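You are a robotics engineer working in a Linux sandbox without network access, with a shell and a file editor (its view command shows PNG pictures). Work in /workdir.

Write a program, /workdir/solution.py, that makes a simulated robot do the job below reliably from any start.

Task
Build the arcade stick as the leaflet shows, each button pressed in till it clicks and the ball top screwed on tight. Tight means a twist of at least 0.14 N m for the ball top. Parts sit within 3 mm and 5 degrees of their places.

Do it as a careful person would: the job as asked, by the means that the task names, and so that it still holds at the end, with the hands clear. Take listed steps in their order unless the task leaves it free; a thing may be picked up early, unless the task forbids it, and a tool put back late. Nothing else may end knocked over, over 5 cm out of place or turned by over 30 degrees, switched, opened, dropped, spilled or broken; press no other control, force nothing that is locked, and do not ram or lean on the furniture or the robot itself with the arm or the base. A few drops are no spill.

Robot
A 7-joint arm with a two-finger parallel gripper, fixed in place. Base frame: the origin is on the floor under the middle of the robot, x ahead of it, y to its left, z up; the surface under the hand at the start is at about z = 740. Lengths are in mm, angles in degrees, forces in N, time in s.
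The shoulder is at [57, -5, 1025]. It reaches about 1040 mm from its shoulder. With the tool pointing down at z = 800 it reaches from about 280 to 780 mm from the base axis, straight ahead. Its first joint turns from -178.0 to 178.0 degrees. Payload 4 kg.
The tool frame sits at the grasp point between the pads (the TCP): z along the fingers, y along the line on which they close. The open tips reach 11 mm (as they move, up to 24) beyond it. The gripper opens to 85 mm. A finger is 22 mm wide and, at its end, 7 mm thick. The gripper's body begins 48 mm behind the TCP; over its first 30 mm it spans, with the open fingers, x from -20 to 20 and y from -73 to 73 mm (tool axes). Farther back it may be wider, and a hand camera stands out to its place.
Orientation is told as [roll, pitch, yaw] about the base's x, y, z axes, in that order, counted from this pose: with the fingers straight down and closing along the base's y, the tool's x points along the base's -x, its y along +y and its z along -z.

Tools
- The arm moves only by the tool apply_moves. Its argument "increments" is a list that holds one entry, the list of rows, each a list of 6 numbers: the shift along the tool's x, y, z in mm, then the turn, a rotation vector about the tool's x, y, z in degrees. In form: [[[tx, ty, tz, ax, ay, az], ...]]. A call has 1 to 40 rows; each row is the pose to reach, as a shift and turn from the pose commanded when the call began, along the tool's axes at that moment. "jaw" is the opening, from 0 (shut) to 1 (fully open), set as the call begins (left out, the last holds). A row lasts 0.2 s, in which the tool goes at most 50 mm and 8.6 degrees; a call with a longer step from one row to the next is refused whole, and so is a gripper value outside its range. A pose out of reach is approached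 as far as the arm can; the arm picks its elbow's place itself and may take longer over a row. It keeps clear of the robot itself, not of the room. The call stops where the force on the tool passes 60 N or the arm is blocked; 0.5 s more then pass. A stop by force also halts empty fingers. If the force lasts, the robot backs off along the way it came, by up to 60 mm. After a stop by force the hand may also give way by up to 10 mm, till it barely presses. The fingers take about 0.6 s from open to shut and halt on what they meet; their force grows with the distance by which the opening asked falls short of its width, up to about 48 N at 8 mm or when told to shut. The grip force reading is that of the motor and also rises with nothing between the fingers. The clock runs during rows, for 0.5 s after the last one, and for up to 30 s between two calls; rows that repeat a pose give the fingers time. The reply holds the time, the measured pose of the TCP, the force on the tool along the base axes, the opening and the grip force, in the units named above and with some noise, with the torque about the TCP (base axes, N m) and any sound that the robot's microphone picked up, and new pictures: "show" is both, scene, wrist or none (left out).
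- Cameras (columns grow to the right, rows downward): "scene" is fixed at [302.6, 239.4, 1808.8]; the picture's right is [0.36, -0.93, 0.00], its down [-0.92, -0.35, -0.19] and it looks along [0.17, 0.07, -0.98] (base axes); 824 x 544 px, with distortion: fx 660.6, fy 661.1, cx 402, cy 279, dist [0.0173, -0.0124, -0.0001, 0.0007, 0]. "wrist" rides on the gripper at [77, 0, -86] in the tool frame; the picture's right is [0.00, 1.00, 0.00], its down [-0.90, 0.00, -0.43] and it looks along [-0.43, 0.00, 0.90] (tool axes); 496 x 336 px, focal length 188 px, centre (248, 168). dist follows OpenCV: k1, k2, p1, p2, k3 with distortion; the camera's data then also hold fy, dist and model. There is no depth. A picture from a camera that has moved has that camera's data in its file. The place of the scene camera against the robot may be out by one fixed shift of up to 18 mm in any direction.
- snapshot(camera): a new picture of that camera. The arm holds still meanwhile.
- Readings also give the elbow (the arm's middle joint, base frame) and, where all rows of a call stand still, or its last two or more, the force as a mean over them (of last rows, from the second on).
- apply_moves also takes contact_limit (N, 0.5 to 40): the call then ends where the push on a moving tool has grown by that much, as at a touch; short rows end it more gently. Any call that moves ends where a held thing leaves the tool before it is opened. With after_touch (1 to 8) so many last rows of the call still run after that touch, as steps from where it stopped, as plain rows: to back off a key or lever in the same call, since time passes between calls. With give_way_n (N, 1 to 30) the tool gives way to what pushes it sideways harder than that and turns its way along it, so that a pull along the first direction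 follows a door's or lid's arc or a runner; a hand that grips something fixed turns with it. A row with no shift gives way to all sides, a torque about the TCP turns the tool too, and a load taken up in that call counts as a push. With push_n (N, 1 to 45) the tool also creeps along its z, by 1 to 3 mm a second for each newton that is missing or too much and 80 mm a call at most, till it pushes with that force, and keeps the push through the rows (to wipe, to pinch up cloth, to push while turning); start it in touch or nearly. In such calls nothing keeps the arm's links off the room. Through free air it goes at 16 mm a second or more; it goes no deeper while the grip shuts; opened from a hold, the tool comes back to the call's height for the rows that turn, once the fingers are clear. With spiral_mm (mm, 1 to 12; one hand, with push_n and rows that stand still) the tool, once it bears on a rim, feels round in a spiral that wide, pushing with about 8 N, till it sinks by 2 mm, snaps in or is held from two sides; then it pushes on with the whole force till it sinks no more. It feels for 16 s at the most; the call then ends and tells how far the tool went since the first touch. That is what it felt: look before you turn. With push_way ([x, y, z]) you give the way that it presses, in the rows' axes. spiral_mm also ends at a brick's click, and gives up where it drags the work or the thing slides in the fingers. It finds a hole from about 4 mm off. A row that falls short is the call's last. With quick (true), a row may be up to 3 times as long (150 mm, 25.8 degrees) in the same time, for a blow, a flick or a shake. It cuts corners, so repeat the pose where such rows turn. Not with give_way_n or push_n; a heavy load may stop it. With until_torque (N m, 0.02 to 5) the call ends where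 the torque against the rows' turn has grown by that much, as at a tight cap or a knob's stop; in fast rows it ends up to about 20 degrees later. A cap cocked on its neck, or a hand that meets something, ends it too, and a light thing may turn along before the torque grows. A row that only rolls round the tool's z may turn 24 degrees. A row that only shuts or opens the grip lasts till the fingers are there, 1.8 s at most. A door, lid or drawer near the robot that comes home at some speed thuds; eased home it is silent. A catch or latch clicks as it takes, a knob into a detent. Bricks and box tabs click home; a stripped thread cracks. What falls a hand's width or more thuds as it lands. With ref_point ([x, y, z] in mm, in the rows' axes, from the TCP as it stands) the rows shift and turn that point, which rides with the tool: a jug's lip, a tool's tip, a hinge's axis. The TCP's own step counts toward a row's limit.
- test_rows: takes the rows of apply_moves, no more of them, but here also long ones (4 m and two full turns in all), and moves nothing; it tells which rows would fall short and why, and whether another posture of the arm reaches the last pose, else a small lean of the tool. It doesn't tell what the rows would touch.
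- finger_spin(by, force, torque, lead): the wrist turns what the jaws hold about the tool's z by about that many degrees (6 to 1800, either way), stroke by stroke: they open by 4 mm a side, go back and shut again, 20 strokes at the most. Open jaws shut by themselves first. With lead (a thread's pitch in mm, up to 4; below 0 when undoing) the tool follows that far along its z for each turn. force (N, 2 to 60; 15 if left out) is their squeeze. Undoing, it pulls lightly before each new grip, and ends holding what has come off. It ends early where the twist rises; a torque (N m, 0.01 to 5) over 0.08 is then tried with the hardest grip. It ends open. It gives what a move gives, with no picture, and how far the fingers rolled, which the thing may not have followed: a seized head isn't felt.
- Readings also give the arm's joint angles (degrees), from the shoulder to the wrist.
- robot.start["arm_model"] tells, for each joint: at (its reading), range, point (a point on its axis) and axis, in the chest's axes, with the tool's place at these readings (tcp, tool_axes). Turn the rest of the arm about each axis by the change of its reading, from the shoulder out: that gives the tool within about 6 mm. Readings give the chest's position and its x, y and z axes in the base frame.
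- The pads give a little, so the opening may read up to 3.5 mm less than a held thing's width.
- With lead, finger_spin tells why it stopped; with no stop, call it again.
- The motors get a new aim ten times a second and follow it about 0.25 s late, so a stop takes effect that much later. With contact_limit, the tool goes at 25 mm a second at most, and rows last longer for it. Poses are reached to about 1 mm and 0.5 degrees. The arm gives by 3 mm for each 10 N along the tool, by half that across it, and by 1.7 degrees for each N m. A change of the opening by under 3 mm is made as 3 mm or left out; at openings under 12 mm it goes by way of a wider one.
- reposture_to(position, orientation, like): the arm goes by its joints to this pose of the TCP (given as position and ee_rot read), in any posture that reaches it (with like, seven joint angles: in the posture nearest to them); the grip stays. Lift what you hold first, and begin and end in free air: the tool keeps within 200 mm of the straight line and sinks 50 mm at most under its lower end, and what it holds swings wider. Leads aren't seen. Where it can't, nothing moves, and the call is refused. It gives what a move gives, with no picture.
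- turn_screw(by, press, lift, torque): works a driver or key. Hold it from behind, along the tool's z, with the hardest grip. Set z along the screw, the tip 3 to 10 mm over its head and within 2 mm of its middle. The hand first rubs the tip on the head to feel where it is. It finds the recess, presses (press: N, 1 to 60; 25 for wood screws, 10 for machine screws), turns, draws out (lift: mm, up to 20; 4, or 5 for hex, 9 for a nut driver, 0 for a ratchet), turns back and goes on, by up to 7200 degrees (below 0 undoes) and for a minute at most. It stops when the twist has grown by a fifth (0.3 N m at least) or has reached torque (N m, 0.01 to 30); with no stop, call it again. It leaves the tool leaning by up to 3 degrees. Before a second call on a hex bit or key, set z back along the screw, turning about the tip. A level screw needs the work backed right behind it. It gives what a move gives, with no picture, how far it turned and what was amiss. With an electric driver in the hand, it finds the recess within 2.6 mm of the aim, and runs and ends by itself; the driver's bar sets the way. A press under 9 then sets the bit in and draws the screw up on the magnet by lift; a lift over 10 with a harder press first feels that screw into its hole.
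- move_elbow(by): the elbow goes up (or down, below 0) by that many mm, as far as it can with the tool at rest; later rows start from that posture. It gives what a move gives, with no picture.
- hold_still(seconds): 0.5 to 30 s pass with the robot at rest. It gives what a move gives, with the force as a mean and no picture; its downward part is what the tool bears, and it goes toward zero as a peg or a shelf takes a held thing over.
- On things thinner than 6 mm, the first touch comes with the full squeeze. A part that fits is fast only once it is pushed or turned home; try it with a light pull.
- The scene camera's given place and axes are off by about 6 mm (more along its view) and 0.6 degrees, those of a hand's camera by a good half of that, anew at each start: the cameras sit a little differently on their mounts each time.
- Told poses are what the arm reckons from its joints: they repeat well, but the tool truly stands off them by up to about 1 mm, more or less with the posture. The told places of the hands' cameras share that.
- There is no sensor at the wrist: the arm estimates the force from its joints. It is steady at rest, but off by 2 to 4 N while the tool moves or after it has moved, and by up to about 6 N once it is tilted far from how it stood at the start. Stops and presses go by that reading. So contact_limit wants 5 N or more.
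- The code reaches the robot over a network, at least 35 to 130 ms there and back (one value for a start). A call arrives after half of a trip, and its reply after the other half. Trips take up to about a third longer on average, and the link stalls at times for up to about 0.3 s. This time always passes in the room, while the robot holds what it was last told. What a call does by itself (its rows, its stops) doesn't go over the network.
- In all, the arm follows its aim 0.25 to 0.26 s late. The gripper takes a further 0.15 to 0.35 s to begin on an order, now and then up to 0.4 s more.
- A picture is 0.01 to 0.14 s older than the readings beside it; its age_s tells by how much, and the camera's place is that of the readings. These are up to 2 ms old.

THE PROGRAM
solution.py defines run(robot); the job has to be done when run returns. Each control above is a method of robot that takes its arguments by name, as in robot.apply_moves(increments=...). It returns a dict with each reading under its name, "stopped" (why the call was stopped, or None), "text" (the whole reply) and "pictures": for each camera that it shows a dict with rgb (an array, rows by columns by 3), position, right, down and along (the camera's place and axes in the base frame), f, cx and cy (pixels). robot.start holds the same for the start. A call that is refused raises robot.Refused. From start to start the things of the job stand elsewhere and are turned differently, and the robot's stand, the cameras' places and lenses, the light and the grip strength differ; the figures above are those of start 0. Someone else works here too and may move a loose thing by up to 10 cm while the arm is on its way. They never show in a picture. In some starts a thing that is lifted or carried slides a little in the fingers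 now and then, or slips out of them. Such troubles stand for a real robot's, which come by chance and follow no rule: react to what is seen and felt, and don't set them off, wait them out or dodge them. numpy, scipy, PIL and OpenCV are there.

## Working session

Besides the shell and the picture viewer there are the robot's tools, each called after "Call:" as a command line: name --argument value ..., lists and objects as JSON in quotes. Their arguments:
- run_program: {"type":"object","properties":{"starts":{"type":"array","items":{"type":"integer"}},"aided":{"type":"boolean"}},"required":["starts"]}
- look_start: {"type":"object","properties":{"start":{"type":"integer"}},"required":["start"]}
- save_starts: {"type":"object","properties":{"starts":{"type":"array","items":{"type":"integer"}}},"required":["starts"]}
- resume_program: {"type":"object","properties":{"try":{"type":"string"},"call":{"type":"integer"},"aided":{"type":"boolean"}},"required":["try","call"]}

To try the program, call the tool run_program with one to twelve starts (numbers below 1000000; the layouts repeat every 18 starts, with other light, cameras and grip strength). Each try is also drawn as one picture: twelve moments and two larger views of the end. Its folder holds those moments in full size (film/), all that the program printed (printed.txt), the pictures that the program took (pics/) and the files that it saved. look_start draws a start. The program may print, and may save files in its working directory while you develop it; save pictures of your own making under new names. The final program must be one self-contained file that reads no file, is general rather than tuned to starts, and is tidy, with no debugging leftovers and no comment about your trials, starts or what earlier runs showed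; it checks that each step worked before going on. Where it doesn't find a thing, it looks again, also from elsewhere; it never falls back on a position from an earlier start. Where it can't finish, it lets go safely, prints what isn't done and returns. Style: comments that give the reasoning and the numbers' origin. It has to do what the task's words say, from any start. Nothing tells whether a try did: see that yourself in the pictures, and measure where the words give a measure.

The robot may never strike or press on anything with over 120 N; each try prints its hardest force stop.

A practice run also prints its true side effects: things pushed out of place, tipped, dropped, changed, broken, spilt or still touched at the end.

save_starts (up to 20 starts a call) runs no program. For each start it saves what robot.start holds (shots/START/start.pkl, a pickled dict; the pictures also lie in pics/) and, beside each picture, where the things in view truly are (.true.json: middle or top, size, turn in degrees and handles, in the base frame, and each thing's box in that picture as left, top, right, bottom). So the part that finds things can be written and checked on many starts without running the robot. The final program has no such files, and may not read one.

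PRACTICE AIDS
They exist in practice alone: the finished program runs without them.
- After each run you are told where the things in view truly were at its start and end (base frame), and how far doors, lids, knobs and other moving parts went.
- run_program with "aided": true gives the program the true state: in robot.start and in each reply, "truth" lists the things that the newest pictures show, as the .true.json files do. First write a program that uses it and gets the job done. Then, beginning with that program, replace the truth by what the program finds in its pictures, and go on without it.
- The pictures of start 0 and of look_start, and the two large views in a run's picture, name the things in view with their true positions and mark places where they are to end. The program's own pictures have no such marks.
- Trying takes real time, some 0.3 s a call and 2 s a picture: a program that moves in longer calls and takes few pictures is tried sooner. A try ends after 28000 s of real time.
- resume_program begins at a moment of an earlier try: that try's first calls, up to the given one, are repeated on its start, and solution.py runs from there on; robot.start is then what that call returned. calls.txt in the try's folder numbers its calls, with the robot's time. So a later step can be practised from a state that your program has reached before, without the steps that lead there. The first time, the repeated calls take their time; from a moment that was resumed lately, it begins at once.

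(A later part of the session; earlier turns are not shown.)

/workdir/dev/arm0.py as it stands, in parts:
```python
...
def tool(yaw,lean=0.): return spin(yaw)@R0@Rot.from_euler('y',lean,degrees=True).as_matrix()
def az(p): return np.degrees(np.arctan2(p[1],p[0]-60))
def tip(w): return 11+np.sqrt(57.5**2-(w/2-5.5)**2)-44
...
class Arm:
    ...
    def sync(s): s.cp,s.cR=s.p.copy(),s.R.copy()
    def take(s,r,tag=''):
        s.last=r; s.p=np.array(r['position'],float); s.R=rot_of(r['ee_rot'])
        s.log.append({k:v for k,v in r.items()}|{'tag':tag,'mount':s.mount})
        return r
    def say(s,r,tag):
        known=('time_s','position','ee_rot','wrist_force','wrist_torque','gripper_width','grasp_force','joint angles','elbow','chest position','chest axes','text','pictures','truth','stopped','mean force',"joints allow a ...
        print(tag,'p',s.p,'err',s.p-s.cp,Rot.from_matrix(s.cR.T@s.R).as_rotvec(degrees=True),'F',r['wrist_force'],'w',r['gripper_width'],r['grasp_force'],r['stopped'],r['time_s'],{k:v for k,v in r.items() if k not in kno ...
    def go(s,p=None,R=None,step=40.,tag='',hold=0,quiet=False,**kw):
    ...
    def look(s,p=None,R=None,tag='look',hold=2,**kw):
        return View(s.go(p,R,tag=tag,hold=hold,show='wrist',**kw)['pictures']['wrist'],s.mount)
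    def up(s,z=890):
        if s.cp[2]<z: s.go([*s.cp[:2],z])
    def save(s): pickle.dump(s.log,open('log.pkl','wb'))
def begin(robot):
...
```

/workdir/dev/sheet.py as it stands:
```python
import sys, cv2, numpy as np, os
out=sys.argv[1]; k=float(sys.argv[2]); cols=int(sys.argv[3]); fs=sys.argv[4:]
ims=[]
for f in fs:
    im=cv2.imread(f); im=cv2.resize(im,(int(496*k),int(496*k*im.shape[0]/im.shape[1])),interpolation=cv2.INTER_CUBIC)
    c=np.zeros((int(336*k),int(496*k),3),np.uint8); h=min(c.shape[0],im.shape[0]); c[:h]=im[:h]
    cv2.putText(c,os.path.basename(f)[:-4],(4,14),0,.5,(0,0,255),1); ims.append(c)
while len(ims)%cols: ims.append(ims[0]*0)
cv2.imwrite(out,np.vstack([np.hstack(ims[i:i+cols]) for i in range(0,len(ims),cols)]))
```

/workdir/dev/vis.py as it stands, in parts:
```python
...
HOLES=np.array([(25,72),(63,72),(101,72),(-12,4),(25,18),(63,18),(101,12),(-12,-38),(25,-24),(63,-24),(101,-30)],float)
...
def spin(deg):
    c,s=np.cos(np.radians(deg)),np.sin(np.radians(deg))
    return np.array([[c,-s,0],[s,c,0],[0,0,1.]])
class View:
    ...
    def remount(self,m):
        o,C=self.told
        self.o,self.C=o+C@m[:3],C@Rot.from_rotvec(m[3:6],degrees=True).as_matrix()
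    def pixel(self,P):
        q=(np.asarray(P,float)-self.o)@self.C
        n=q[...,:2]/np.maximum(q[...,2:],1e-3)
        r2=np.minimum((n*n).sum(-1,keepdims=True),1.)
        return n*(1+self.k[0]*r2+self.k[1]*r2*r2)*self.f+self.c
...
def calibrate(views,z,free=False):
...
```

```bash
cd /workdir; cut -c1-230 runs/005_start0/printed.txt
```

```text
cal p [415.4 316.1 862.6] err [ 0.02 -0.05  0.27] [-0.08  0.   -0.04] F [0.7, 1.6, 0.8] w 85.0 0.1 None 10.2 
cal p [436.  388.5 868.9] err [0.42 0.3  0.3 ] [0.1  0.1  0.26] F [-0.1, -0.1, -1.0] w 85.0 0.1 None 13.3 
cal p [438.1 336.7 849.1] err [-0.21  0.15  0.1 ] [-0.1  -0.    0.16] F [0.1, 1.3, 0.3] w 85.0 0.0 None 16.1 
cal p [488.9 327.7 868.7] err [-0.4  -0.12  0.1 ] [-0.3  -0.    0.26] F [0.4, 0.4, -0.8] w 85.0 0.1 None 18.9 
cal p [457.9 354.2 877.5] err [-0.08  0.15  0.52] [-0.01  0.2   0.34] F [-0.6, -0.1, -0.8] w 85.0 0.1 None 21.7 
cal [ -2.58   0.44  -2.81   0.22   0.28   0.07 430.52 388.46 789.92 -44.48   0.12   0.08] 0.16894992107023554
shaft p [357.9 443.2 865.4] err [0.01 0.24 0.48] [-0.    0.3   0.35] F [-0.8, 1.7, -0.2] w 85.0 0.1 None 23.8 
shaft p [358.4 443.3 865.1] err [0.51 0.34 0.18] [ 0.4  -0.1   0.35] F [0.0, 1.6, -0.6] w 85.0 0.0 None 27.2 
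shaft p [358.3 444.  865.2] err [0.41 1.04 0.28] [-0.4   0.1   0.45] F [-0.8, 0.8, 0.2] w 85.0 0.1 None 32.8 
touch p [423.3 452.7 814.8] err [ 0.43  0.67 10.88] [-0.2   0.1   0.15] F [-1.3, 0.3, -1.0] w 0.0 36.2 stopped in row 15: the force on the tool changed by as much as was asked; the commanded pose now lies on the row's line, as far
rest p [423.4 452.9 814.8] err [0.1 0.2 0. ] [0. 0. 0.] F [-1.3, 0.5, -1.3] w 0.0 35.7 None 42.4 
over p [227.1 372.9 803.9] err [ 0.1 -0.1 -1.1] [0.1  0.2  0.08] F [-1.0, 1.5, 0.5] w 43.0 0.0 None 46.7 
down p [226.6 373.2 778. ] err [-0.4   0.2  -0.44] [0.1  0.1  0.08] F [-1.3, 0.4, 0.5] w 43.0 0.0 None 47.9 
shut p [226.7 373.2 778.2] err [-0.3   0.2  -0.24] [0.1  0.2  0.08] F [-1.2, 0.4, 0.6] w 27.3 47.5 None 50.3 
hover p [498.1 421.6 831.6] err [-0.7  -0.72 -0.84] [-0.3  -0.1   0.12] F [-0.6, 1.3, -0.5] w 27.3 47.5 None 57.6 
still p [498.1 421.6 831.8] err [-0.7  -0.72 -0.64] [-0.3  -0.1   0.12] F [-0.6, 1.4, -0.6] w 27.3 47.4 None 59.0 
insert p [498.6 421.6 817.2] err [-0.2  -0.72 -0.24] [-0.3  -0.1   0.12] F [-0.5, 1.6, 0.2] w 27.3 48.1 None 62.5 
in p [498.6 421.6 817.5] err [-0.2  -0.72  0.06] [-0.3  -0.1   0.12] F [-0.7, 1.4, 0.2] w 27.3 48.1 None 63.7 
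open p [498.6 421.6 817.5] err [-0.2  -0.72  0.06] [-0.3  -0.1   0.12] F [-0.7, 1.4, 0.0] w 33.2 0.1 None 65.9 
closed p [498.8 422.3 841.8] err [-0.   -0.02 -0.2 ] [-0.3  -0.1   0.12] F [-1.0, 0.5, -0.5] w 0.0 34.0 None 69.0 
touchbtn p [499.  421.9 823.5] err [ 0.2  -0.42  7.5 ] [-0.3  -0.1   0.12] F [-1.1, 0.8, 0.9] w 0.0 34.5 stopped in row 22: the force on the tool changed by as much as was asked; the commanded pose now lies on the row's line, as f
still p [499.  422.  823.5] err [0.  0.1 0. ] [0. 0. 0.] F [-1.4, 0.8, 0.1] w 0.0 34.3 None 75.5 
press p [499.2 422.2 823.5] err [0.2 0.3 1.5] [ 0.  -0.1 -0. ] F [-1.8, 0.5, 3.3] w 0.0 37.7 None 76.7 
press p [499.3 422.3 823.4] err [0.3 0.4 2.9] [ 0.  -0.1 -0. ] F [-2.1, -0.1, 4.7] w 0.0 37.9 None 77.8 
press p [499.2 422.2 823.4] err [0.2 0.3 4.4] [ 0.  -0.2 -0. ] F [-1.2, 0.6, 5.9] w 0.0 37.5 None 79.0 
press p [499.3 422.3 823.4] err [0.3 0.4 5.9] [ 0.  -0.1 -0. ] F [-3.2, -1.3, 9.3] w 0.0 37.7 None 80.2 
press p [499.2 422.2 823.3] err [0.2 0.3 7.3] [-0.  -0.3 -0. ] F [-2.1, -0.7, 10.4] w 0.0 38.2 None 81.4 
press p [499.3 422.3 823.3] err [0.3 0.4 8.8] [ 0.  -0.2 -0. ] F [-4.3, -2.6, 13.9] w 0.0 37.6 None 82.6 
press p [499.2 422.2 823.3] err [ 0.2  0.3 10.3] [ 0.1 -0.3  0.1] F [-3.3, -2.4, 14.8] w 0.0 38.2 None 83.8 
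press p [499.3 422.3 823.2] err [ 0.3  0.4 11.7] [ 0.1 -0.2 -0. ] F [-5.5, -4.2, 18.2] w 0.0 38.3 None 85.1 
press p [499.2 422.3 823.2] err [ 0.2  0.4 13.2] [ 0.1 -0.4  0.1] F [-4.5, -3.9, 19.5] w 0.0 37.5 None 86.2 
press p [499.2 422.3 823.1] err [ 0.2  0.4 14.6] [ 0.1 -0.4  0.1] F [-5.0, -4.4, 22.3] w 0.0 37.8 None 87.4 
press p [499.3 422.3 823.1] err [ 0.3  0.4 16.1] [ 0.1 -0.3 -0. ] F [-6.9, -5.8, 24.2] w 0.0 38.1 None 88.6 
press p [499.2 422.3 823. ] err [-0.1  0.   1.4] [ 0.  -0.2  0.1] F [-5.9, -5.9, 26.8] w 0.0 37.7 None 89.8 
time_s: 89.8
position: [499.2, 422.3, 823.0]
ee_rot: [0.2, -0.6, 45.3]
wrist_force: [-5.9, -5.9, 26.8]
mean force: [-6.0, -5.9, 26.6]
wrist_torque: [-0.38, -0.02, 0.08]
gripper_width: 0.0
grasp_force: 37.7
joint angles: [26.6, 58.2, -39.1, 65.8, 35.5, 66.8, 160.2]
elbow: [380.9, 153.0, 1250.0]
joints allow a turn about the tool's z of: [360.0, -20.0]
chest position: [-0.5, -0.6, 1024.8]
chest axes: [[1.0, 0.0, 0.0006], [0.0, 1.0, 0.0005], [-0.0006, -0.0005, 1.0]]
after p [499.4 421.7 845.8] err [ 0.5 -0.1  1.2] [ 0.  -0.1 -0. ] F [0.2, 0.5, -0.3] w 51.4 0.1 None 92.7 
over p [525.9 390.2 890.1] err [-123.1  138.2   85.1] [0. 0. 0.] F [-0.1, -0.4, -1.0] w 48.6 0.0 None 97.0 {'out of reach, approached as far as the arm can': 'row 1 (row 1: joint 7 at its end (1 is at the shoulder); short by 32.0 
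down p [529.5 386.4 887.2] err [-119.5   134.4   109.26] [-0.1 -0.1  0.5] F [-0.6, 0.4, -0.5] w 48.6 0.0 None 97.8 {'out of reach, approached as far as the arm can': 'row 1 (row 1: joint 7 at its end (1 is at the shoulder); short 
shut p [529.5 386.4 887.2] err [0. 0. 0.] [0.  0.1 0. ] F [-0.7, 0.4, -0.4] w 0.0 36.0 None 100.7 
hover p [424.4 399.2 831.6] err [-0.36 -0.52 -0.34] [-0.2   0.   -0.38] F [0.1, 0.5, 0.8] w 0.0 35.3 None 104.3 
still p [424.4 399.3 831.8] err [-0.36 -0.42 -0.14] [-0.2   0.   -0.38] F [0.2, 0.4, 0.9] w 0.0 36.1 None 105.7 
insert p [424.4 399.1 816.3] err [-0.36 -0.62 -0.64] [-0.2   0.   -0.38] F [-0.4, 0.5, -0.1] w 0.0 35.4 None 109.3 
in p [424.5 399.1 816.7] err [-0.26 -0.62 -0.24] [-0.2   0.   -0.38] F [-0.4, 0.5, -0.1] w 0.0 35.6 None 110.5 
open p [424.5 399.1 816.6] err [-0.26 -0.62 -0.34] [-0.2  -0.    0.12] F [-1.0, 0.8, -0.1] w 38.8 0.0 None 112.9 
closed p [424.9 398.8 842.5] err [ 0.14 -0.92  0.5 ] [-0.2  -0.1   0.12] F [-0.5, 1.5, 0.0] w 0.0 38.4 None 115.8 
touchbtn p [424.7 399.  816.2] err [-0.06 -0.72  0.2 ] [-0.2  -0.    0.12] F [-0.7, 0.5, -0.1] w 0.0 38.4 None 121.6 
still p [424.7 399.1 816.4] err [-0.06 -0.62  0.4 ] [-0.2  -0.1   0.12] F [-0.6, 0.4, 0.0] w 0.0 38.7 None 123.0 
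press p [424.7 399.2 814.3] err [-0.06 -0.52 -0.2 ] [-0.2  -0.    0.12] F [-0.9, 1.0, -0.5] w 0.0 38.3 None 124.2 
press p [424.1 399.1 812.9] err [-0.66 -0.62 -0.1 ] [-0.2  -0.    0.12] F [-0.7, 0.5, -1.2] w 0.0 38.3 None 125.3 
press p [424.  399.1 811.8] err [-0.76 -0.62  0.3 ] [-0.2  -0.    0.12] F [-1.0, 0.7, -0.3] w 0.0 38.4 None 126.5 
press p [424.2 399.2 809.5] err [-0.56 -0.52 -0.5 ] [-0.2  -0.    0.12] F [-0.7, 0.6, 0.2] w 0.0 38.9 None 127.7 
press p [424.6 399.  808.2] err [-0.16 -0.72 -0.3 ] [-0.2  -0.1   0.12] F [-0.6, 0.6, 0.6] w 0.0 38.8 None 128.9 
press p [424.3 398.8 807.2] err [-0.46 -0.92  0.2 ] [-0.2  -0.    0.12] F [-1.4, 0.7, 0.4] w 0.0 38.1 None 130.0 
press p [424.6 399.3 805.4] err [-0.16 -0.42 -0.1 ] [-0.2  -0.1   0.12] F [-0.6, 1.5, 0.0] w 0.0 38.3 None 131.2 
press p [424.5 399.4 804.7] err [-0.26 -0.32  0.7 ] [-0.2  -0.1   0.12] F [-0.7, 1.3, 1.2] w 0.0 38.5 None 132.4 
press p [424.5 399.6 802.7] err [-0.26 -0.12  0.2 ] [-0.2  -0.1   0.12] F [0.0, 1.3, -0.1] w 0.0 39.0 None 133.6 
press p [424.5 399.4 800.6] err [-0.26 -0.32 -0.4 ] [-0.2  -0.1   0.12] F [-0.3, 1.0, -0.5] w 0.0 39.2 None 134.7 
press p [424.7 399.7 799.8] err [-0.06 -0.02  0.3 ] [-0.2  -0.    0.12] F [-0.6, 0.7, -0.4] w 0.0 38.7 None 135.9 
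press p [424.7 399.9 797.6] err [-0.06  0.18 -0.4 ] [-0.2  -0.    0.12] F [-0.8, 0.6, -0.6] w 0.0 39.0 None 137.1 
time_s: 137.1
position: [424.7, 399.9, 797.6]
ee_rot: [0.2, 0.0, 45.4]
wrist_force: [-0.8, 0.6, -0.6]
mean force: [-0.88, 0.55, -0.54]
wrist_torque: [-0.25, -0.06, 0.2]
gripper_width: 0.0
grasp_force: 39.0
joint angles: [13.8, 82.1, -91.2, 83.4, 82.2, 91.9, 128.0]
elbow: [466.9, 87.9, 1089.1]
joints allow a turn about the tool's z of: [360.0, -40.0]
chest position: [-0.0, -0.1, 1024.8]
chest axes: [[1.0, 0.0, 0.0], [0.0, 1.0, 0.0], [0.0, 0.0, 1.0]]
after p [424.4 399.3 838.1] err [-0.36 -0.42  0.1 ] [-0.2   0.   -0.28] F [-1.7, 0.5, 0.4] w 51.1 0.1 None 139.9 
over p [445.7 307.1 878.9] err [-34.3 137.1  73.9] [-0.5  0.1  0.5] F [-1.0, 0.5, -0.6] w 48.3 0.0 None 144.0 {'out of reach, approached as far as the arm can': 'row 1 (row 1: joint 6, 7 at its end (1 is at the shoulder); short by
down p [448.8 293.6 869.9] err [-31.2  123.6   91.96] [-0.   0.1  0.5] F [-0.6, 1.4, 0.8] w 48.3 0.0 None 144.8 {'out of reach, approached as far as the arm can': 'row 1 (row 1: joint 6, 7 at its end (1 is at the shoulder); short 
shut p [449.  293.4 869.6] err [ 0.2 -0.2 -0.3] [-0.  -0.   0.1] F [-0.9, 0.3, -0.1] w 0.0 38.2 None 147.6 
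hover p [460.7 384.  831.2] err [-0.27  0.21 -0.74] [ 0.1  -0.   -0.08] F [-0.9, -0.9, -0.6] w 0.0 38.9 None 151.6 
still p [460.8 384.  831.4] err [-0.17  0.21 -0.54] [0.1  0.   0.02] F [-1.0, -0.9, -0.5] w 0.0 38.9 None 153.0 
insert p [461.4 383.3 817.3] err [ 0.43 -0.49  0.36] [0.1  0.   0.02] F [-0.5, 2.1, 0.8] w 0.0 38.3 None 156.5 
in p [461.4 383.4 817.4] err [ 0.43 -0.39  0.46] [0.1  0.   0.02] F [-0.5, 2.0, 0.6] w 0.0 38.2 None 157.7 
open p [461.5 383.5 816.3] err [ 0.53 -0.29 -0.64] [0.1  0.   0.02] F [-0.7, 1.9, 0.9] w 38.8 0.1 None 159.9 
closed p [461.  383.6 841.3] err [ 0.03 -0.19 -0.7 ] [ 0.1  -0.1   0.02] F [-0.8, -0.3, -1.3] w 0.0 39.1 None 162.9 
touchbtn p [461.3 383.1 815.9] err [ 0.33 -0.69 -0.1 ] [ 0.1  -0.1  -0.08] F [0.3, 0.4, -0.5] w 0.0 38.5 None 168.7 
still p [461.2 383.2 816.1] err [ 0.23 -0.59  0.1 ] [ 0.1  -0.1   0.02] F [0.3, 0.5, -0.4] w 0.0 38.6 None 170.1 
press p [461.  383.1 814.1] err [ 0.03 -0.69 -0.4 ] [ 0.1  -0.1  -0.08] F [-0.4, 0.9, 0.3] w 0.0 38.5 None 171.2 
press p [461.2 383.1 813.2] err [ 0.23 -0.69  0.2 ] [ 0.1  -0.1  -0.08] F [-0.4, 1.1, -0.5] w 0.0 38.4 None 172.4 
press p [461.1 383.3 811.3] err [ 0.13 -0.49 -0.2 ] [ 0.1  -0.1   0.02] F [0.3, 0.9, 0.5] w 0.0 38.5 None 173.6 
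press p [461.1 383.4 810.3] err [ 0.13 -0.39  0.3 ] [ 0.1  -0.1  -0.08] F [-0.2, 0.6, 0.5] w 0.0 38.5 None 174.8 
press p [461.2 383.3 808.1] err [ 0.23 -0.49 -0.4 ] [ 0.1  -0.1  -0.08] F [0.3, 0.7, 0.1] w 0.0 39.2 None 176.0 
press p [461.3 383.4 807. ] err [ 0.33 -0.39  0.  ] [ 0.1  -0.1  -0.08] F [0.3, 1.0, -0.4] w 0.0 38.4 None 177.1 
press p [461.2 383.3 805. ] err [ 0.23 -0.49 -0.5 ] [ 0.1  -0.1  -0.08] F [1.6, 1.9, -1.2] w 0.0 38.2 None 178.3 
press p [461.2 383.3 804. ] err [ 0.23 -0.49  0.  ] [ 0.1  -0.1  -0.08] F [0.7, 1.8, -1.0] w 0.0 38.4 None 179.5 
press p [461.1 383.5 801.8] err [ 0.13 -0.29 -0.7 ] [ 0.1  -0.1  -0.08] F [0.8, 1.1, -0.2] w 0.0 38.8 None 180.7 
press p [461.  383.5 801.1] err [ 0.03 -0.29  0.1 ] [ 0.1  -0.1  -0.08] F [0.8, 0.9, 0.1] w 0.0 39.1 None 181.9 
press p [461.1 383.4 799.4] err [ 0.13 -0.39 -0.1 ] [ 0.1  -0.1  -0.08] F [1.1, 0.6, 0.3] w 0.0 39.0 None 183.1 
press p [461.  383.6 797.4] err [ 0.03 -0.19 -0.6 ] [ 0.1  -0.1  -0.08] F [-0.1, 1.0, 0.1] w 0.0 39.0 None 184.2 
time_s: 184.2
position: [461.0, 383.6, 797.4]
ee_rot: [-0.1, -0.1, 45.6]
wrist_force: [-0.1, 1.0, 0.1]
mean force: [0.04, 1.11, 0.21]
wrist_torque: [-0.27, 0.0, 0.3]
gripper_width: 0.0
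grasp_force: 39.0
joint angles: [11.2, 81.5, -89.9, 80.1, 81.7, 91.3, 134.1]
elbow: [469.1, 68.9, 1094.1]
joints allow a turn about the tool's z of: [360.0, -40.0]
chest position: [-0.0, -0.1, 1024.8]
chest axes: [[1.0, 0.0, 0.0], [0.0, 1.0, 0.0], [0.0, 0.0, 1.0]]
after p [460.5 383.8 837.7] err [-0.47  0.01 -0.3 ] [ 0.1  -0.2  -0.08] F [-0.3, 0.6, 0.1] w 51.4 0.0 None 187.2 
```

```bash
cd /workdir; python3 dev/sheet.py dev/s.png 1.3 3 $(ls runs/005_start0/pics/*wrist.png | sed -n '2p;6,16p'); grep -m1 touchbtn runs/005_start0/printed.txt
```

```text
touchbtn p [499.  421.9 823.5] err [ 0.2  -0.42  7.5 ] [-0.3  -0.1   0.12] F [-1.1, 0.8, 0.9] w 0.0 34.5 stopped in row 22: the force on the tool changed by as much as was asked; the commanded pose now lies on the row's line, as far along as the tool got 74.1 {'stopped in row 22': "the force on the tool changed by as much as was asked; the commanded pose now lies on the row's line, as far along as the tool got"}
```

View /workdir/dev/s.png

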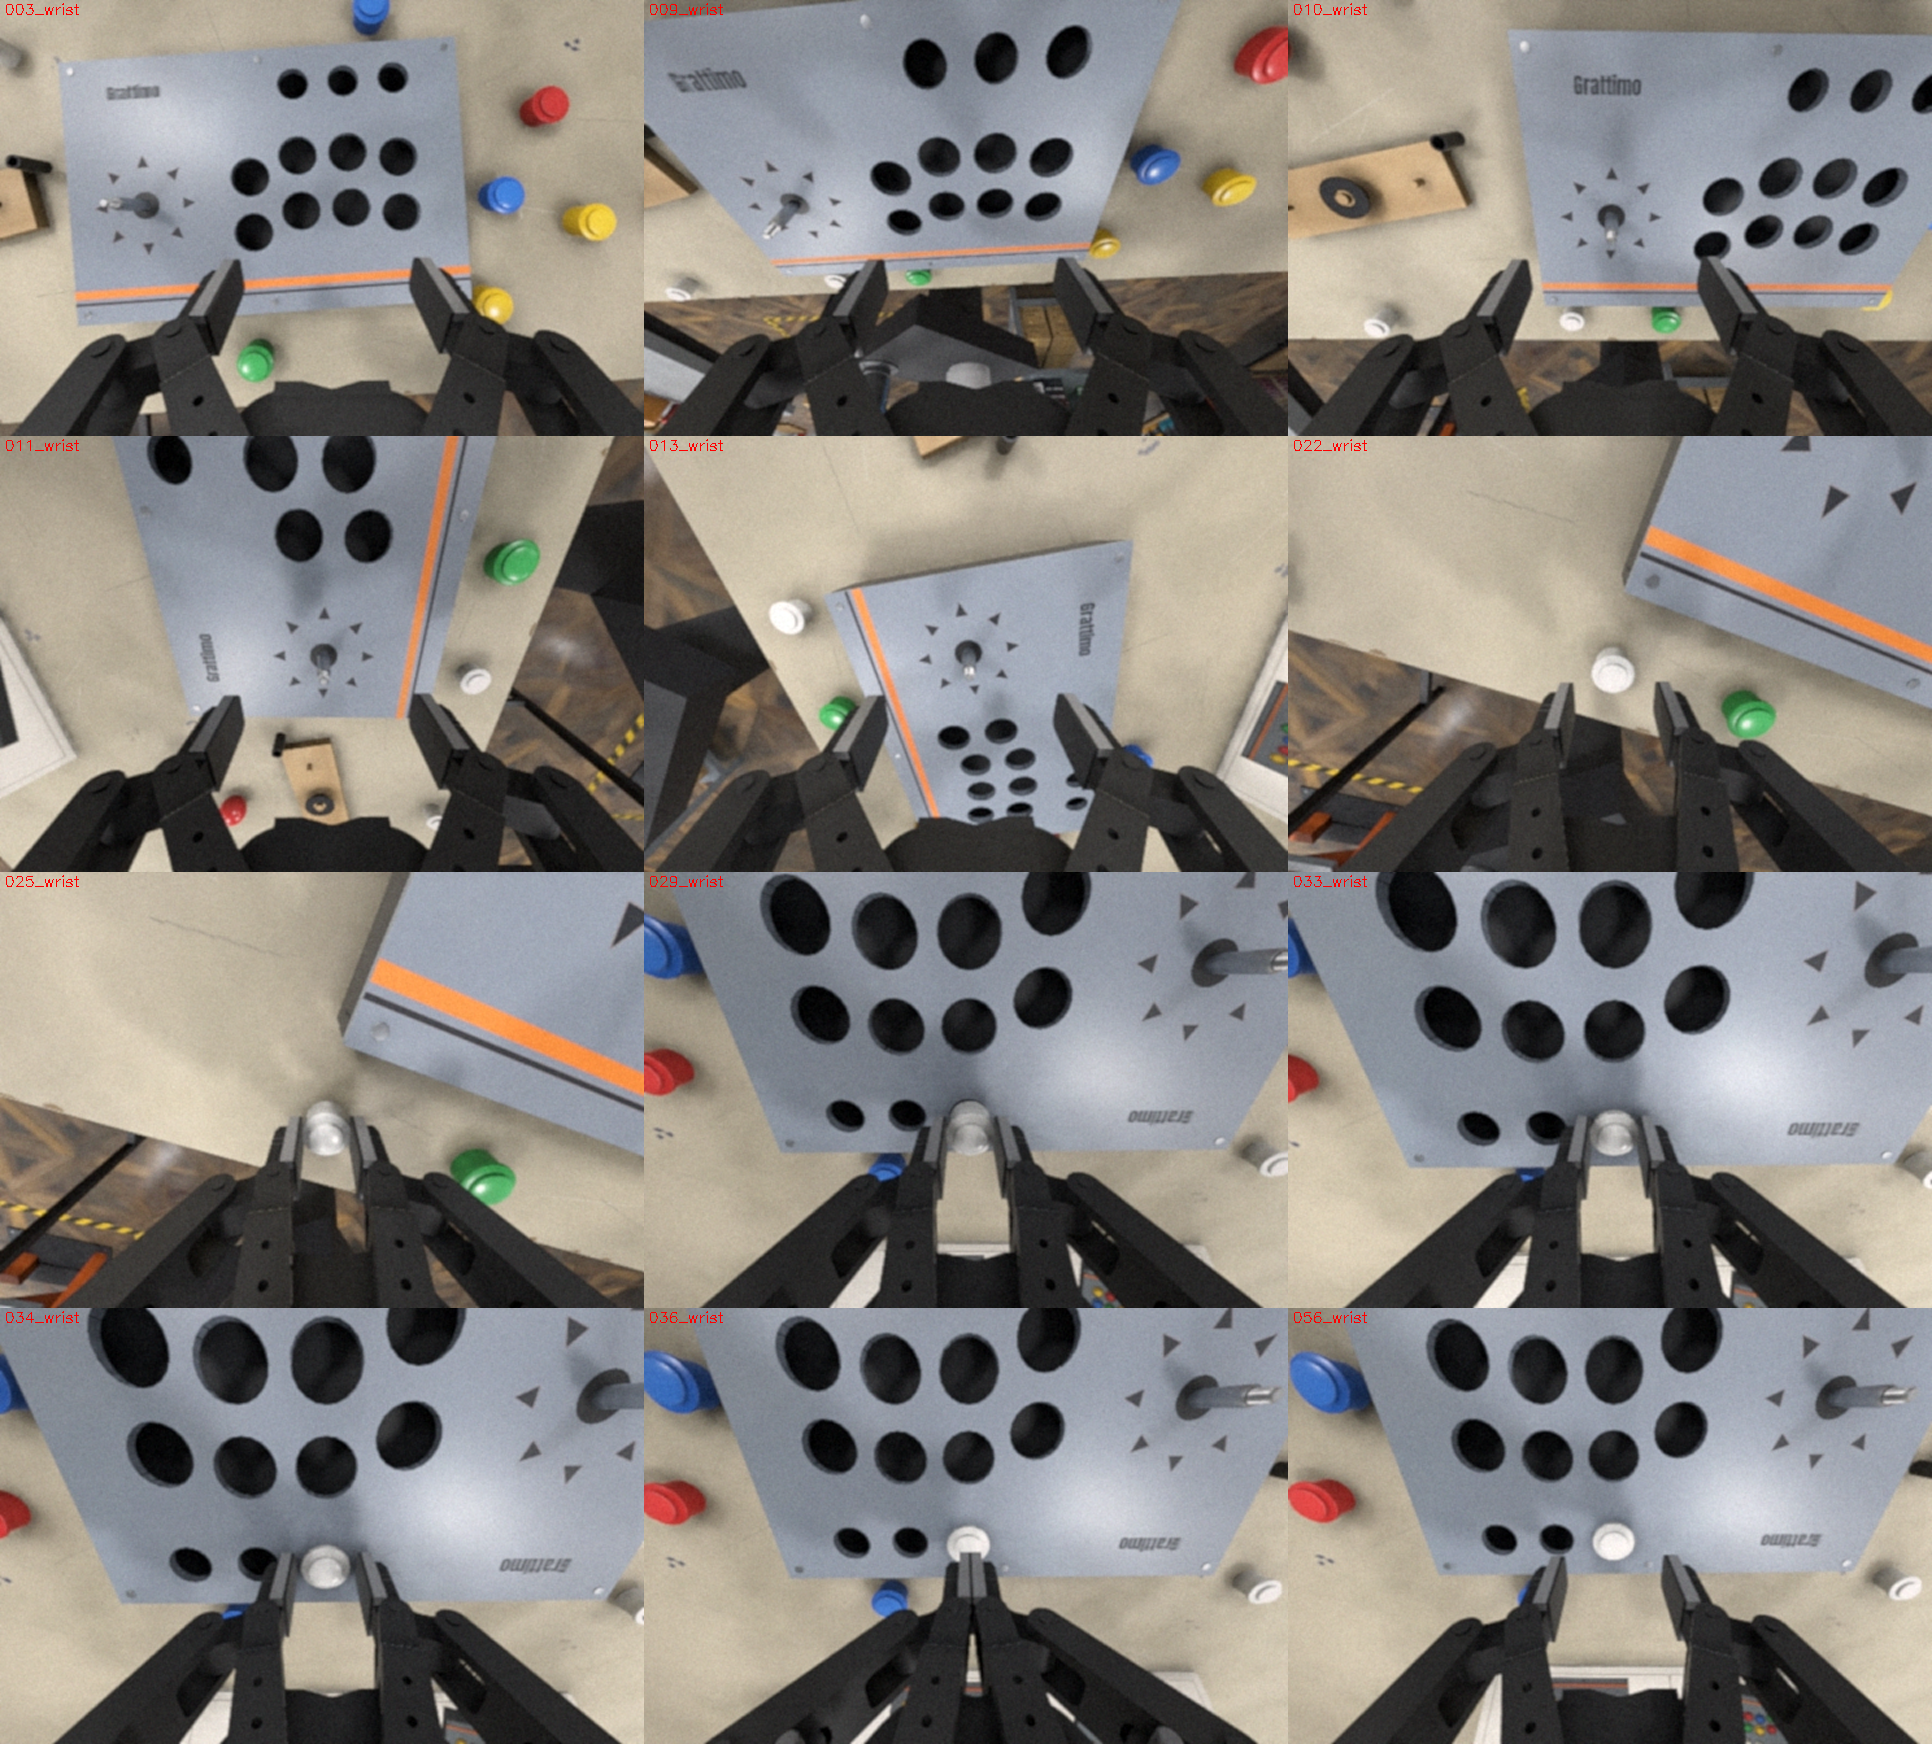

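```bash
cd /workdir; cat > dev/t.py <<'E'
import sys,pickle,json,time; sys.path.insert(0,'dev')
from vis import *
np.set_printoptions(precision=2,suppress=True,linewidth=200)
log=pickle.load(open('runs/005_start0/log.pkl','rb'))
L=[l for l in log if l['tag'] in ('cal','shaft') and l['pictures']]
V=[View(l['pictures']['wrist']) for l in L]
x,e=calibrate(V,790); print(x,e)
for v in V: v.remount(x[:6])
K=5
gx,gy=np.meshgrid(np.arange(-160*K,160*K+1)/K,-np.arange(-110*K,110*K+1)/K)
P=np.stack([gx,gy,0*gx],-1)@spin(x[9]).T+x[6:9]
S=[]
for v in V:
    p=v.pixel(P).astype(np.float32); im=cv2.remap(v.rgb,p[...,0],p[...,1],cv2.INTER_CUBIC)
    im[(p[...,1]>330)|(p[...,1]<1)|(p[...,0]<1)|(p[...,0]>494)|((p[...,1]>195)&((abs(p[...,0]-248)>60)|(p[...,1]>285)))]=np.nan; S.append(im)
m=np.nan_to_num(np.nanmedian(S,0)); np.save('dev/panel.npy',m)
im=np.clip(m,0,255).astype(np.uint8)[...,::-1].copy()
for X in range(-150,151,10): cv2.line(im,((X+160)*K,0),((X+160)*K,15 if X%50 else 40),(0,0,255))
for Y in range(-100,101,10): cv2.line(im,(0,(110-Y)*K),(15 if Y%50 else 40,(110-Y)*K),(0,0,255))
cv2.imwrite('dev/s.png',im)
g=m.mean(2); bg=cv2.morphologyEx(g,cv2.MORPH_CLOSE,np.ones((151,151),np.uint8))
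lab,n=ndi.label((g<.68*bg)&(gx<-40)&(gx>-140)&(abs(gy+10)<45))
for i in range(1,n+1):
    k=lab==i
    if k.sum()>200: print(np.array([gx[k].mean(),gy[k].mean(),k.sum()/25,gx[k].min(),gx[k].max(),gy[k].min(),gy[k].max()]))
col=m[:,(160-60)*K:(160+60)*K].mean(1); d=np.gradient(col[:,2]-col[:,0]); dg=np.gradient(col.mean(1))
for i in range(1,len(d)-1):
    if abs(d[i])>1.5 and abs(d[i])>=max(abs(d[i-1]),abs(d[i+1])): print('chroma',gy[i,0],d[i])
    if gy[i,0]<-60 and abs(dg[i])>2 and abs(dg[i])>=max(abs(dg[i-1]),abs(dg[i+1])): print('grey',gy[i,0],dg[i])
E
python3 dev/t.py 2>&1 | grep -v Warn
```

```text
[ -2.51   0.36  -2.78   0.2    0.15   0.56 430.73 388.81 789.9  -44.99   0.13   0.09] 0.16624809584359998
[-92.07  19.48  28.28 -95.2  -88.8   17.    23.4 ]
[-69.43  10.34  31.16 -73.4  -66.2    6.6   13.6 ]
[-114.35   10.28   27.28 -117.6  -110.6     6.8    13.2 ]
[ -92.09  -12.12  341.24 -104.2   -81.8   -22.2    -2.  ]
[-123.8   -12.16   26.8  -128.   -121.    -15.     -9.  ]
[-60.4  -12.13  26.84 -63.   -56.2  -15.    -9.2 ]
[-69.69 -34.41  25.76 -73.2  -66.6  -37.4  -30.8 ]
[-114.46  -34.45   25.   -117.4  -111.2   -37.4   -31.  ]
[-92.04 -43.7   26.64 -95.   -89.   -48.   -41.  ]
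chroma 99.8 3.476532
chroma 99.4 3.5001984
chroma -74.4 -9.06786
chroma -79.6 7.737957
chroma -80.8 7.7919235
chroma -82.8 3.4188766
grey -83.2 -5.776821
grey -84.8 5.483654
chroma -99.0 -1.7611542
chroma -99.8 -2.2179794
```

View /workdir/dev/s.png

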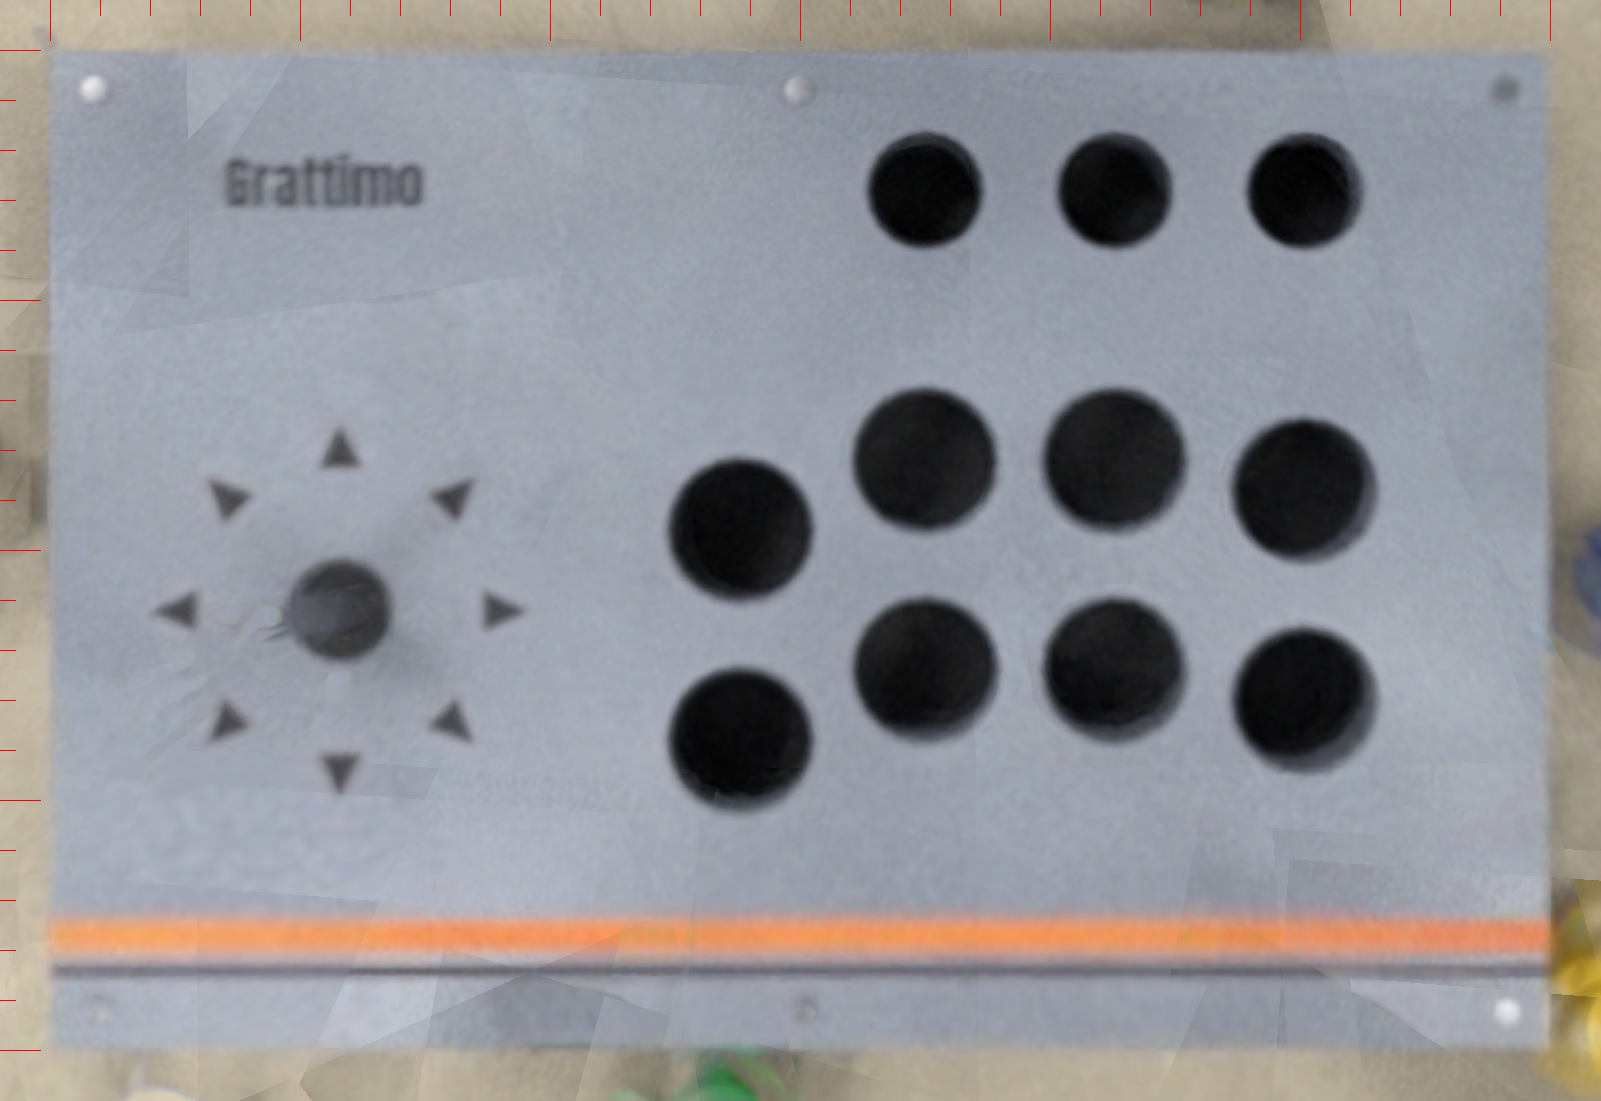

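```bash
cd /workdir; sed -i 's/788/790/g' dev/arm0.py; cat > dev/e3.py <<'E'
def run(robot):
    a,T,case=begin(robot)
    try:
        at=lambda x,y,z=0: case[:3]+spin(case[3])@[x,y,z]
        def D(p,z,tw=0,lean=0): return [p[0],p[1],z],tool(az(p)+180+tw,lean)
        for name,k,h,w in (('white button',2,0,27),('red button',0,3,33),('yellow button',1,4,33)):
            p=np.array(T[name][k]['centre'],float)
            a.go(*D(p,890),jaw=(w+16)/85)
            a.look([*p[:2],805],tag='over')
            z=740+19.5-5+tip(w)
            a.go([*p[:2],z],hold=2,tag='down')
            a.look(jaw=0.,hold=6,tag='shut')
            a.up(); H=at(*HOLES[h]); a.go(*D(H,890))
            z0=790+z-740
            if h==4: H=H+[1.5,1,0]
            a.look([*H[:2],z0+6],tag='hover')
            r=a.go([*H[:2],z0-9],step=1.,contact_limit=6,tag='insert')
            if r['stopped']: a.go(hold=4,push_n=10,spiral_mm=4,tag='spiral')
            a.look(tag='in')
            a.look(jaw=(w+6)/85,hold=5,tag='open')
            a.go([*H[:2],790+24+30]); a.look(jaw=0.,hold=5,tag='closed')
            a.go([*H[:2],790+24+4],step=2.,contact_limit=6,tag='touchbtn')
            for f in (20,28,34,40,45):
                r=a.go(tag='press%d'%f,hold=5,push_n=f)
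                if 'click' in r['text']: break
            a.go(hold=3,tag='still')
            a.go(a.cp+[0,0,40]); a.look(jaw=.6,hold=4,tag='after'); a.up()
        S=at(-92,-12)
        p=np.array(T['shaft sleeve'][0]['centre'],float)
        a.go(*D(p,890,70),jaw=28/85); a.look([*p[:2],805],tag='over')
        z=740+26-9+24.4; a.go([*p[:2],z],hold=2,tag='down'); a.look(jaw=0.,hold=6,tag='shut')
        a.up(); a.go(*D(S,890)); z0=828+z-740
        a.look([*S[:2],z0+5],tag='hover')
        r=a.go([*S[:2],z0-37],step=2.,contact_limit=6,tag='insert')
        if r['stopped']: a.go(hold=4,push_n=10,spiral_mm=3,tag='spiral')
        a.look(jaw=24/85,hold=5,tag='open'); a.up(870); a.look(jaw=.7,hold=4,tag='after'); a.up()
        p=np.array(T['dust washer'][0]['centre'],float)
        a.go(*D(p,890),jaw=54/85); a.look([*p[:2],805],tag='over')
        z=762-4+tip(37); a.go([*p[:2],z],hold=2,tag='down'); a.look(jaw=0.,hold=6,tag='shut')
        a.up(); a.go(*D(S,890)); z0=828+z-761
        a.look([*S[:2],z0+5],tag='hover')
        r=a.go([*S[:2],z0-33],step=2.,contact_limit=6,tag='insert')
        a.look(jaw=48/85,hold=5,tag='open'); a.up(870); a.look(jaw=.7,hold=4,tag='after'); a.up()
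        p=np.array(T['ball top'][0]['centre'],float)
        a.go(*D(p,870,0,6),jaw=54/85); a.look(*D(p,800,0,0),tag='over')
        z=756.5-9+tip(35); a.go([*p[:2],z],hold=2,tag='down'); a.look(jaw=0.,hold=6,tag='shut')
        a.up(820); a.go(*D(S+[0,80,0],890)); a.go(*D(S,890)); z0=828+z-740
        a.look([*S[:2],z0+5],tag='hover')
        r=a.go([*S[:2],z0-10],step=1.,contact_limit=6,tag='insert')
        a.look(tag='on')
        for i in range(3):
            r=a.take(robot.finger_spin(by=1800,force=20,torque=.2,lead=1.)); a.sync(); a.say(r,'spin'); a.look(tag='spun')
        a.up()
    finally: a.save()
E
cat dev/vis.py dev/arm0.py dev/e3.py > solution.py
```

```text
(no output)
```

Call:
run_program --starts '[0]' --aided true

```text
start 0: the program ran to its end; ended at 423 s after 115 calls; force stops 0; side effects: none; picture: runs/006_start0/film.png
truly, at the start (base frame, mm): arcade stick case middle [431.0, 389.0, 784.0], turned -45.0 degrees; shaft sleeve middle [300.0, 571.0, 753.0], turned -16.0 degrees; dust washer middle [200.0, 605.0, 762.0], turned -34.0 degrees; red button middle [649.0, 252.0, 752.0], turned -152.0 degrees; yellow button middle [598.0, 150.0, 752.0], turned -161.0 degrees; green button middle [300.0, 298.0, 752.0], turned -178.0 degrees; blue button middle [610.0, 430.0, 752.0], turned -131.0 degrees; green button middle [710.0, 65.0, 752.0], turned 45.0 degrees; blue button middle [562.0, 228.0, 752.0], turned 105.0 degrees; red button middle [662.0, 90.0, 752.0], turned 37.0 degrees; yellow button middle [480.0, 170.0, 752.0], turned -42.0 degrees; white button middle [64.0, 520.0, 752.0], turned -131.0 degrees; white button middle [358.0, 666.0, 752.0], turned -122.0 degrees; white button middle [227.0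, 373.0, 752.0], turned -79.0 degrees; ball top middle [267.0, 697.0, 757.0], turned -1.0 degrees
truly, at the end (base frame, mm): arcade stick case middle [430.0, 388.0, 784.0], turned -45.0 degrees; shaft sleeve middle [356.0, 444.0, 805.0], turned -96.0 degrees; dust washer middle [357.0, 445.0, 793.0], turned -65.0 degrees; red button middle [425.0, 399.0, 787.0], turned -125.0 degrees; yellow button middle [598.0, 150.0, 752.0], turned -161.0 degrees; green button middle [300.0, 298.0, 752.0], turned -178.0 degrees; blue button middle [610.0, 430.0, 752.0], turned -131.0 degrees; green button middle [710.0, 65.0, 752.0], turned 45.0 degrees; blue button middle [562.0, 228.0, 752.0], turned 105.0 degrees; red button middle [662.0, 90.0, 752.0], turned 37.0 degrees; yellow button middle [461.0, 383.0, 787.0], turned -21.0 degrees; white button middle [64.0, 520.0, 752.0], turned -131.0 degrees; white button middle [499.0, 422.0, 787.0], turned -102.0 degrees; ball top middle [356.0, 444.0, 836.0], turned -13.0 degrees; peg block middle [200.0, 605.0, 752.0], turned -34.0 degrees; leaflet middle [664.0, 680.0, 873.0], turned -47.0 degrees
 -0.13] F [-0.3, 0.4, -0.6] w 36.4 47.9 None 204.9 
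hover p [355.8 444.4 851.8] err [-0.57  0.16 -1.21] [-0.2   0.   -0.21] F [0.0, 0.8, -0.6] w 36.4 47.6 None 210.1 
insert p [355.9 444.7 837.7] err [-0.47  0.46 22.69] [-0.2   0.   -0.21] F [0.5, 1.9, 1.0] w 36.4 47.5 stopped in row 11: the force on the tool changed by as much as was asked; the commanded pose now lies on the row's line, as far along as the tool got 212.8 {'stopped in row 11': "the force on the tool changed by as much as was asked; the commanded pose now lies on the row's line, as far along as the tool got"}
open p [356.1 443.8 837.8] err [ 0.2 -0.9  0.1] [ 0.  -0.   0.5] F [0.1, 1.2, -0.2] w 47.9 0.1 None 215.0 
after p [356.  443.7 870.3] err [ 0.1 -1.   0.3] [-0.   0.1  0.5] F [-0.9, 0.2, -1.0] w 59.8 0.0 None 217.6 
over p [268.1 696.8 800.7] err [ 1.1 -0.2  0.7] [0.3  0.3  0.16] F [-0.5, 1.6, -0.5] w 53.9 0.1 None 222.1 
down p [268.  696.7 771.2] err [ 1.   -0.3   0.47] [0.2  0.1  0.16] F [-1.4, 0.5, 1.0] w 53.9 0.0 None 223.3 
shut p [267.9 696.8 771.5] err [ 0.9  -0.2   0.77] [0.2  0.1  0.16] F [-1.5, 0.7, 0.7] w 33.6 47.4 None 225.9 
hover p [355.9 443.2 863.7] err [-0.47 -1.04 -0.03] [0.3  0.   0.49] F [-0.3, -1.0, -1.3] w 33.6 47.4 None 231.4 
insert p [356.7 443.5 856.8] err [ 0.33 -0.74  8.07] [0.1  0.   0.49] F [1.3, 1.1, -0.4] w 33.6 47.6 stopped in row 8: the force on the tool changed by as much as was asked; the commanded pose now lies on the row's line, as far along as the tool got 233.6 {'stopped in row 8': "the force on the tool changed by as much as was asked; the commanded pose now lies on the row's line, as far along as the tool got"}
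on p [356.7 443.5 856.8] err [0. 0. 0.] [0. 0. 0.] F [0.9, 0.8, -0.5] w 33.6 48.0 None 234.8 
spin p [356.8 443.5 855.7] err [0. 0. 0.] [0. 0. 0.] F [-0.3, 0.2, 0.3] w 48.6 0.0 None 300.7 {'fingers rolled': 920.0, 'strokes': 6}
spun p [356.8 443.4 855.6] err [ 0.  -0.1 -0.1] [0.  0.1 0. ] F [-0.4, 0.2, 0.3] w 48.6 0.1 None 301.9 
spin p [356.7 443.  854. ] err [0. 0. 0.] [0. 0. 0.] F [-0.3, 0.9, -0.4] w 49.3 0.1 None 362.0 {'fingers rolled': 720.0, 'strokes': 5}
spun p [356.7 443.  854.1] err [0.  0.  0.1] [0. 0. 0.] F [-0.3, 0.9, -0.5] w 49.3 0.0 None 363.2 
spin p [356.5 444.  855.8] err [0. 0. 0.] [0. 0. 0.] F [0.2, 0.8, -0.8] w 49.3 0.1 the twist at the wrist rose to the torque asked for 419.9 {'fingers rolled': 502.0, 'strokes': 5}
spun p [356.5 444.  855.7] err [ 0.   0.  -0.1] [0. 0. 0.] F [0.1, 0.7, -0.8] w 49.3 0.1 None 421.0
```

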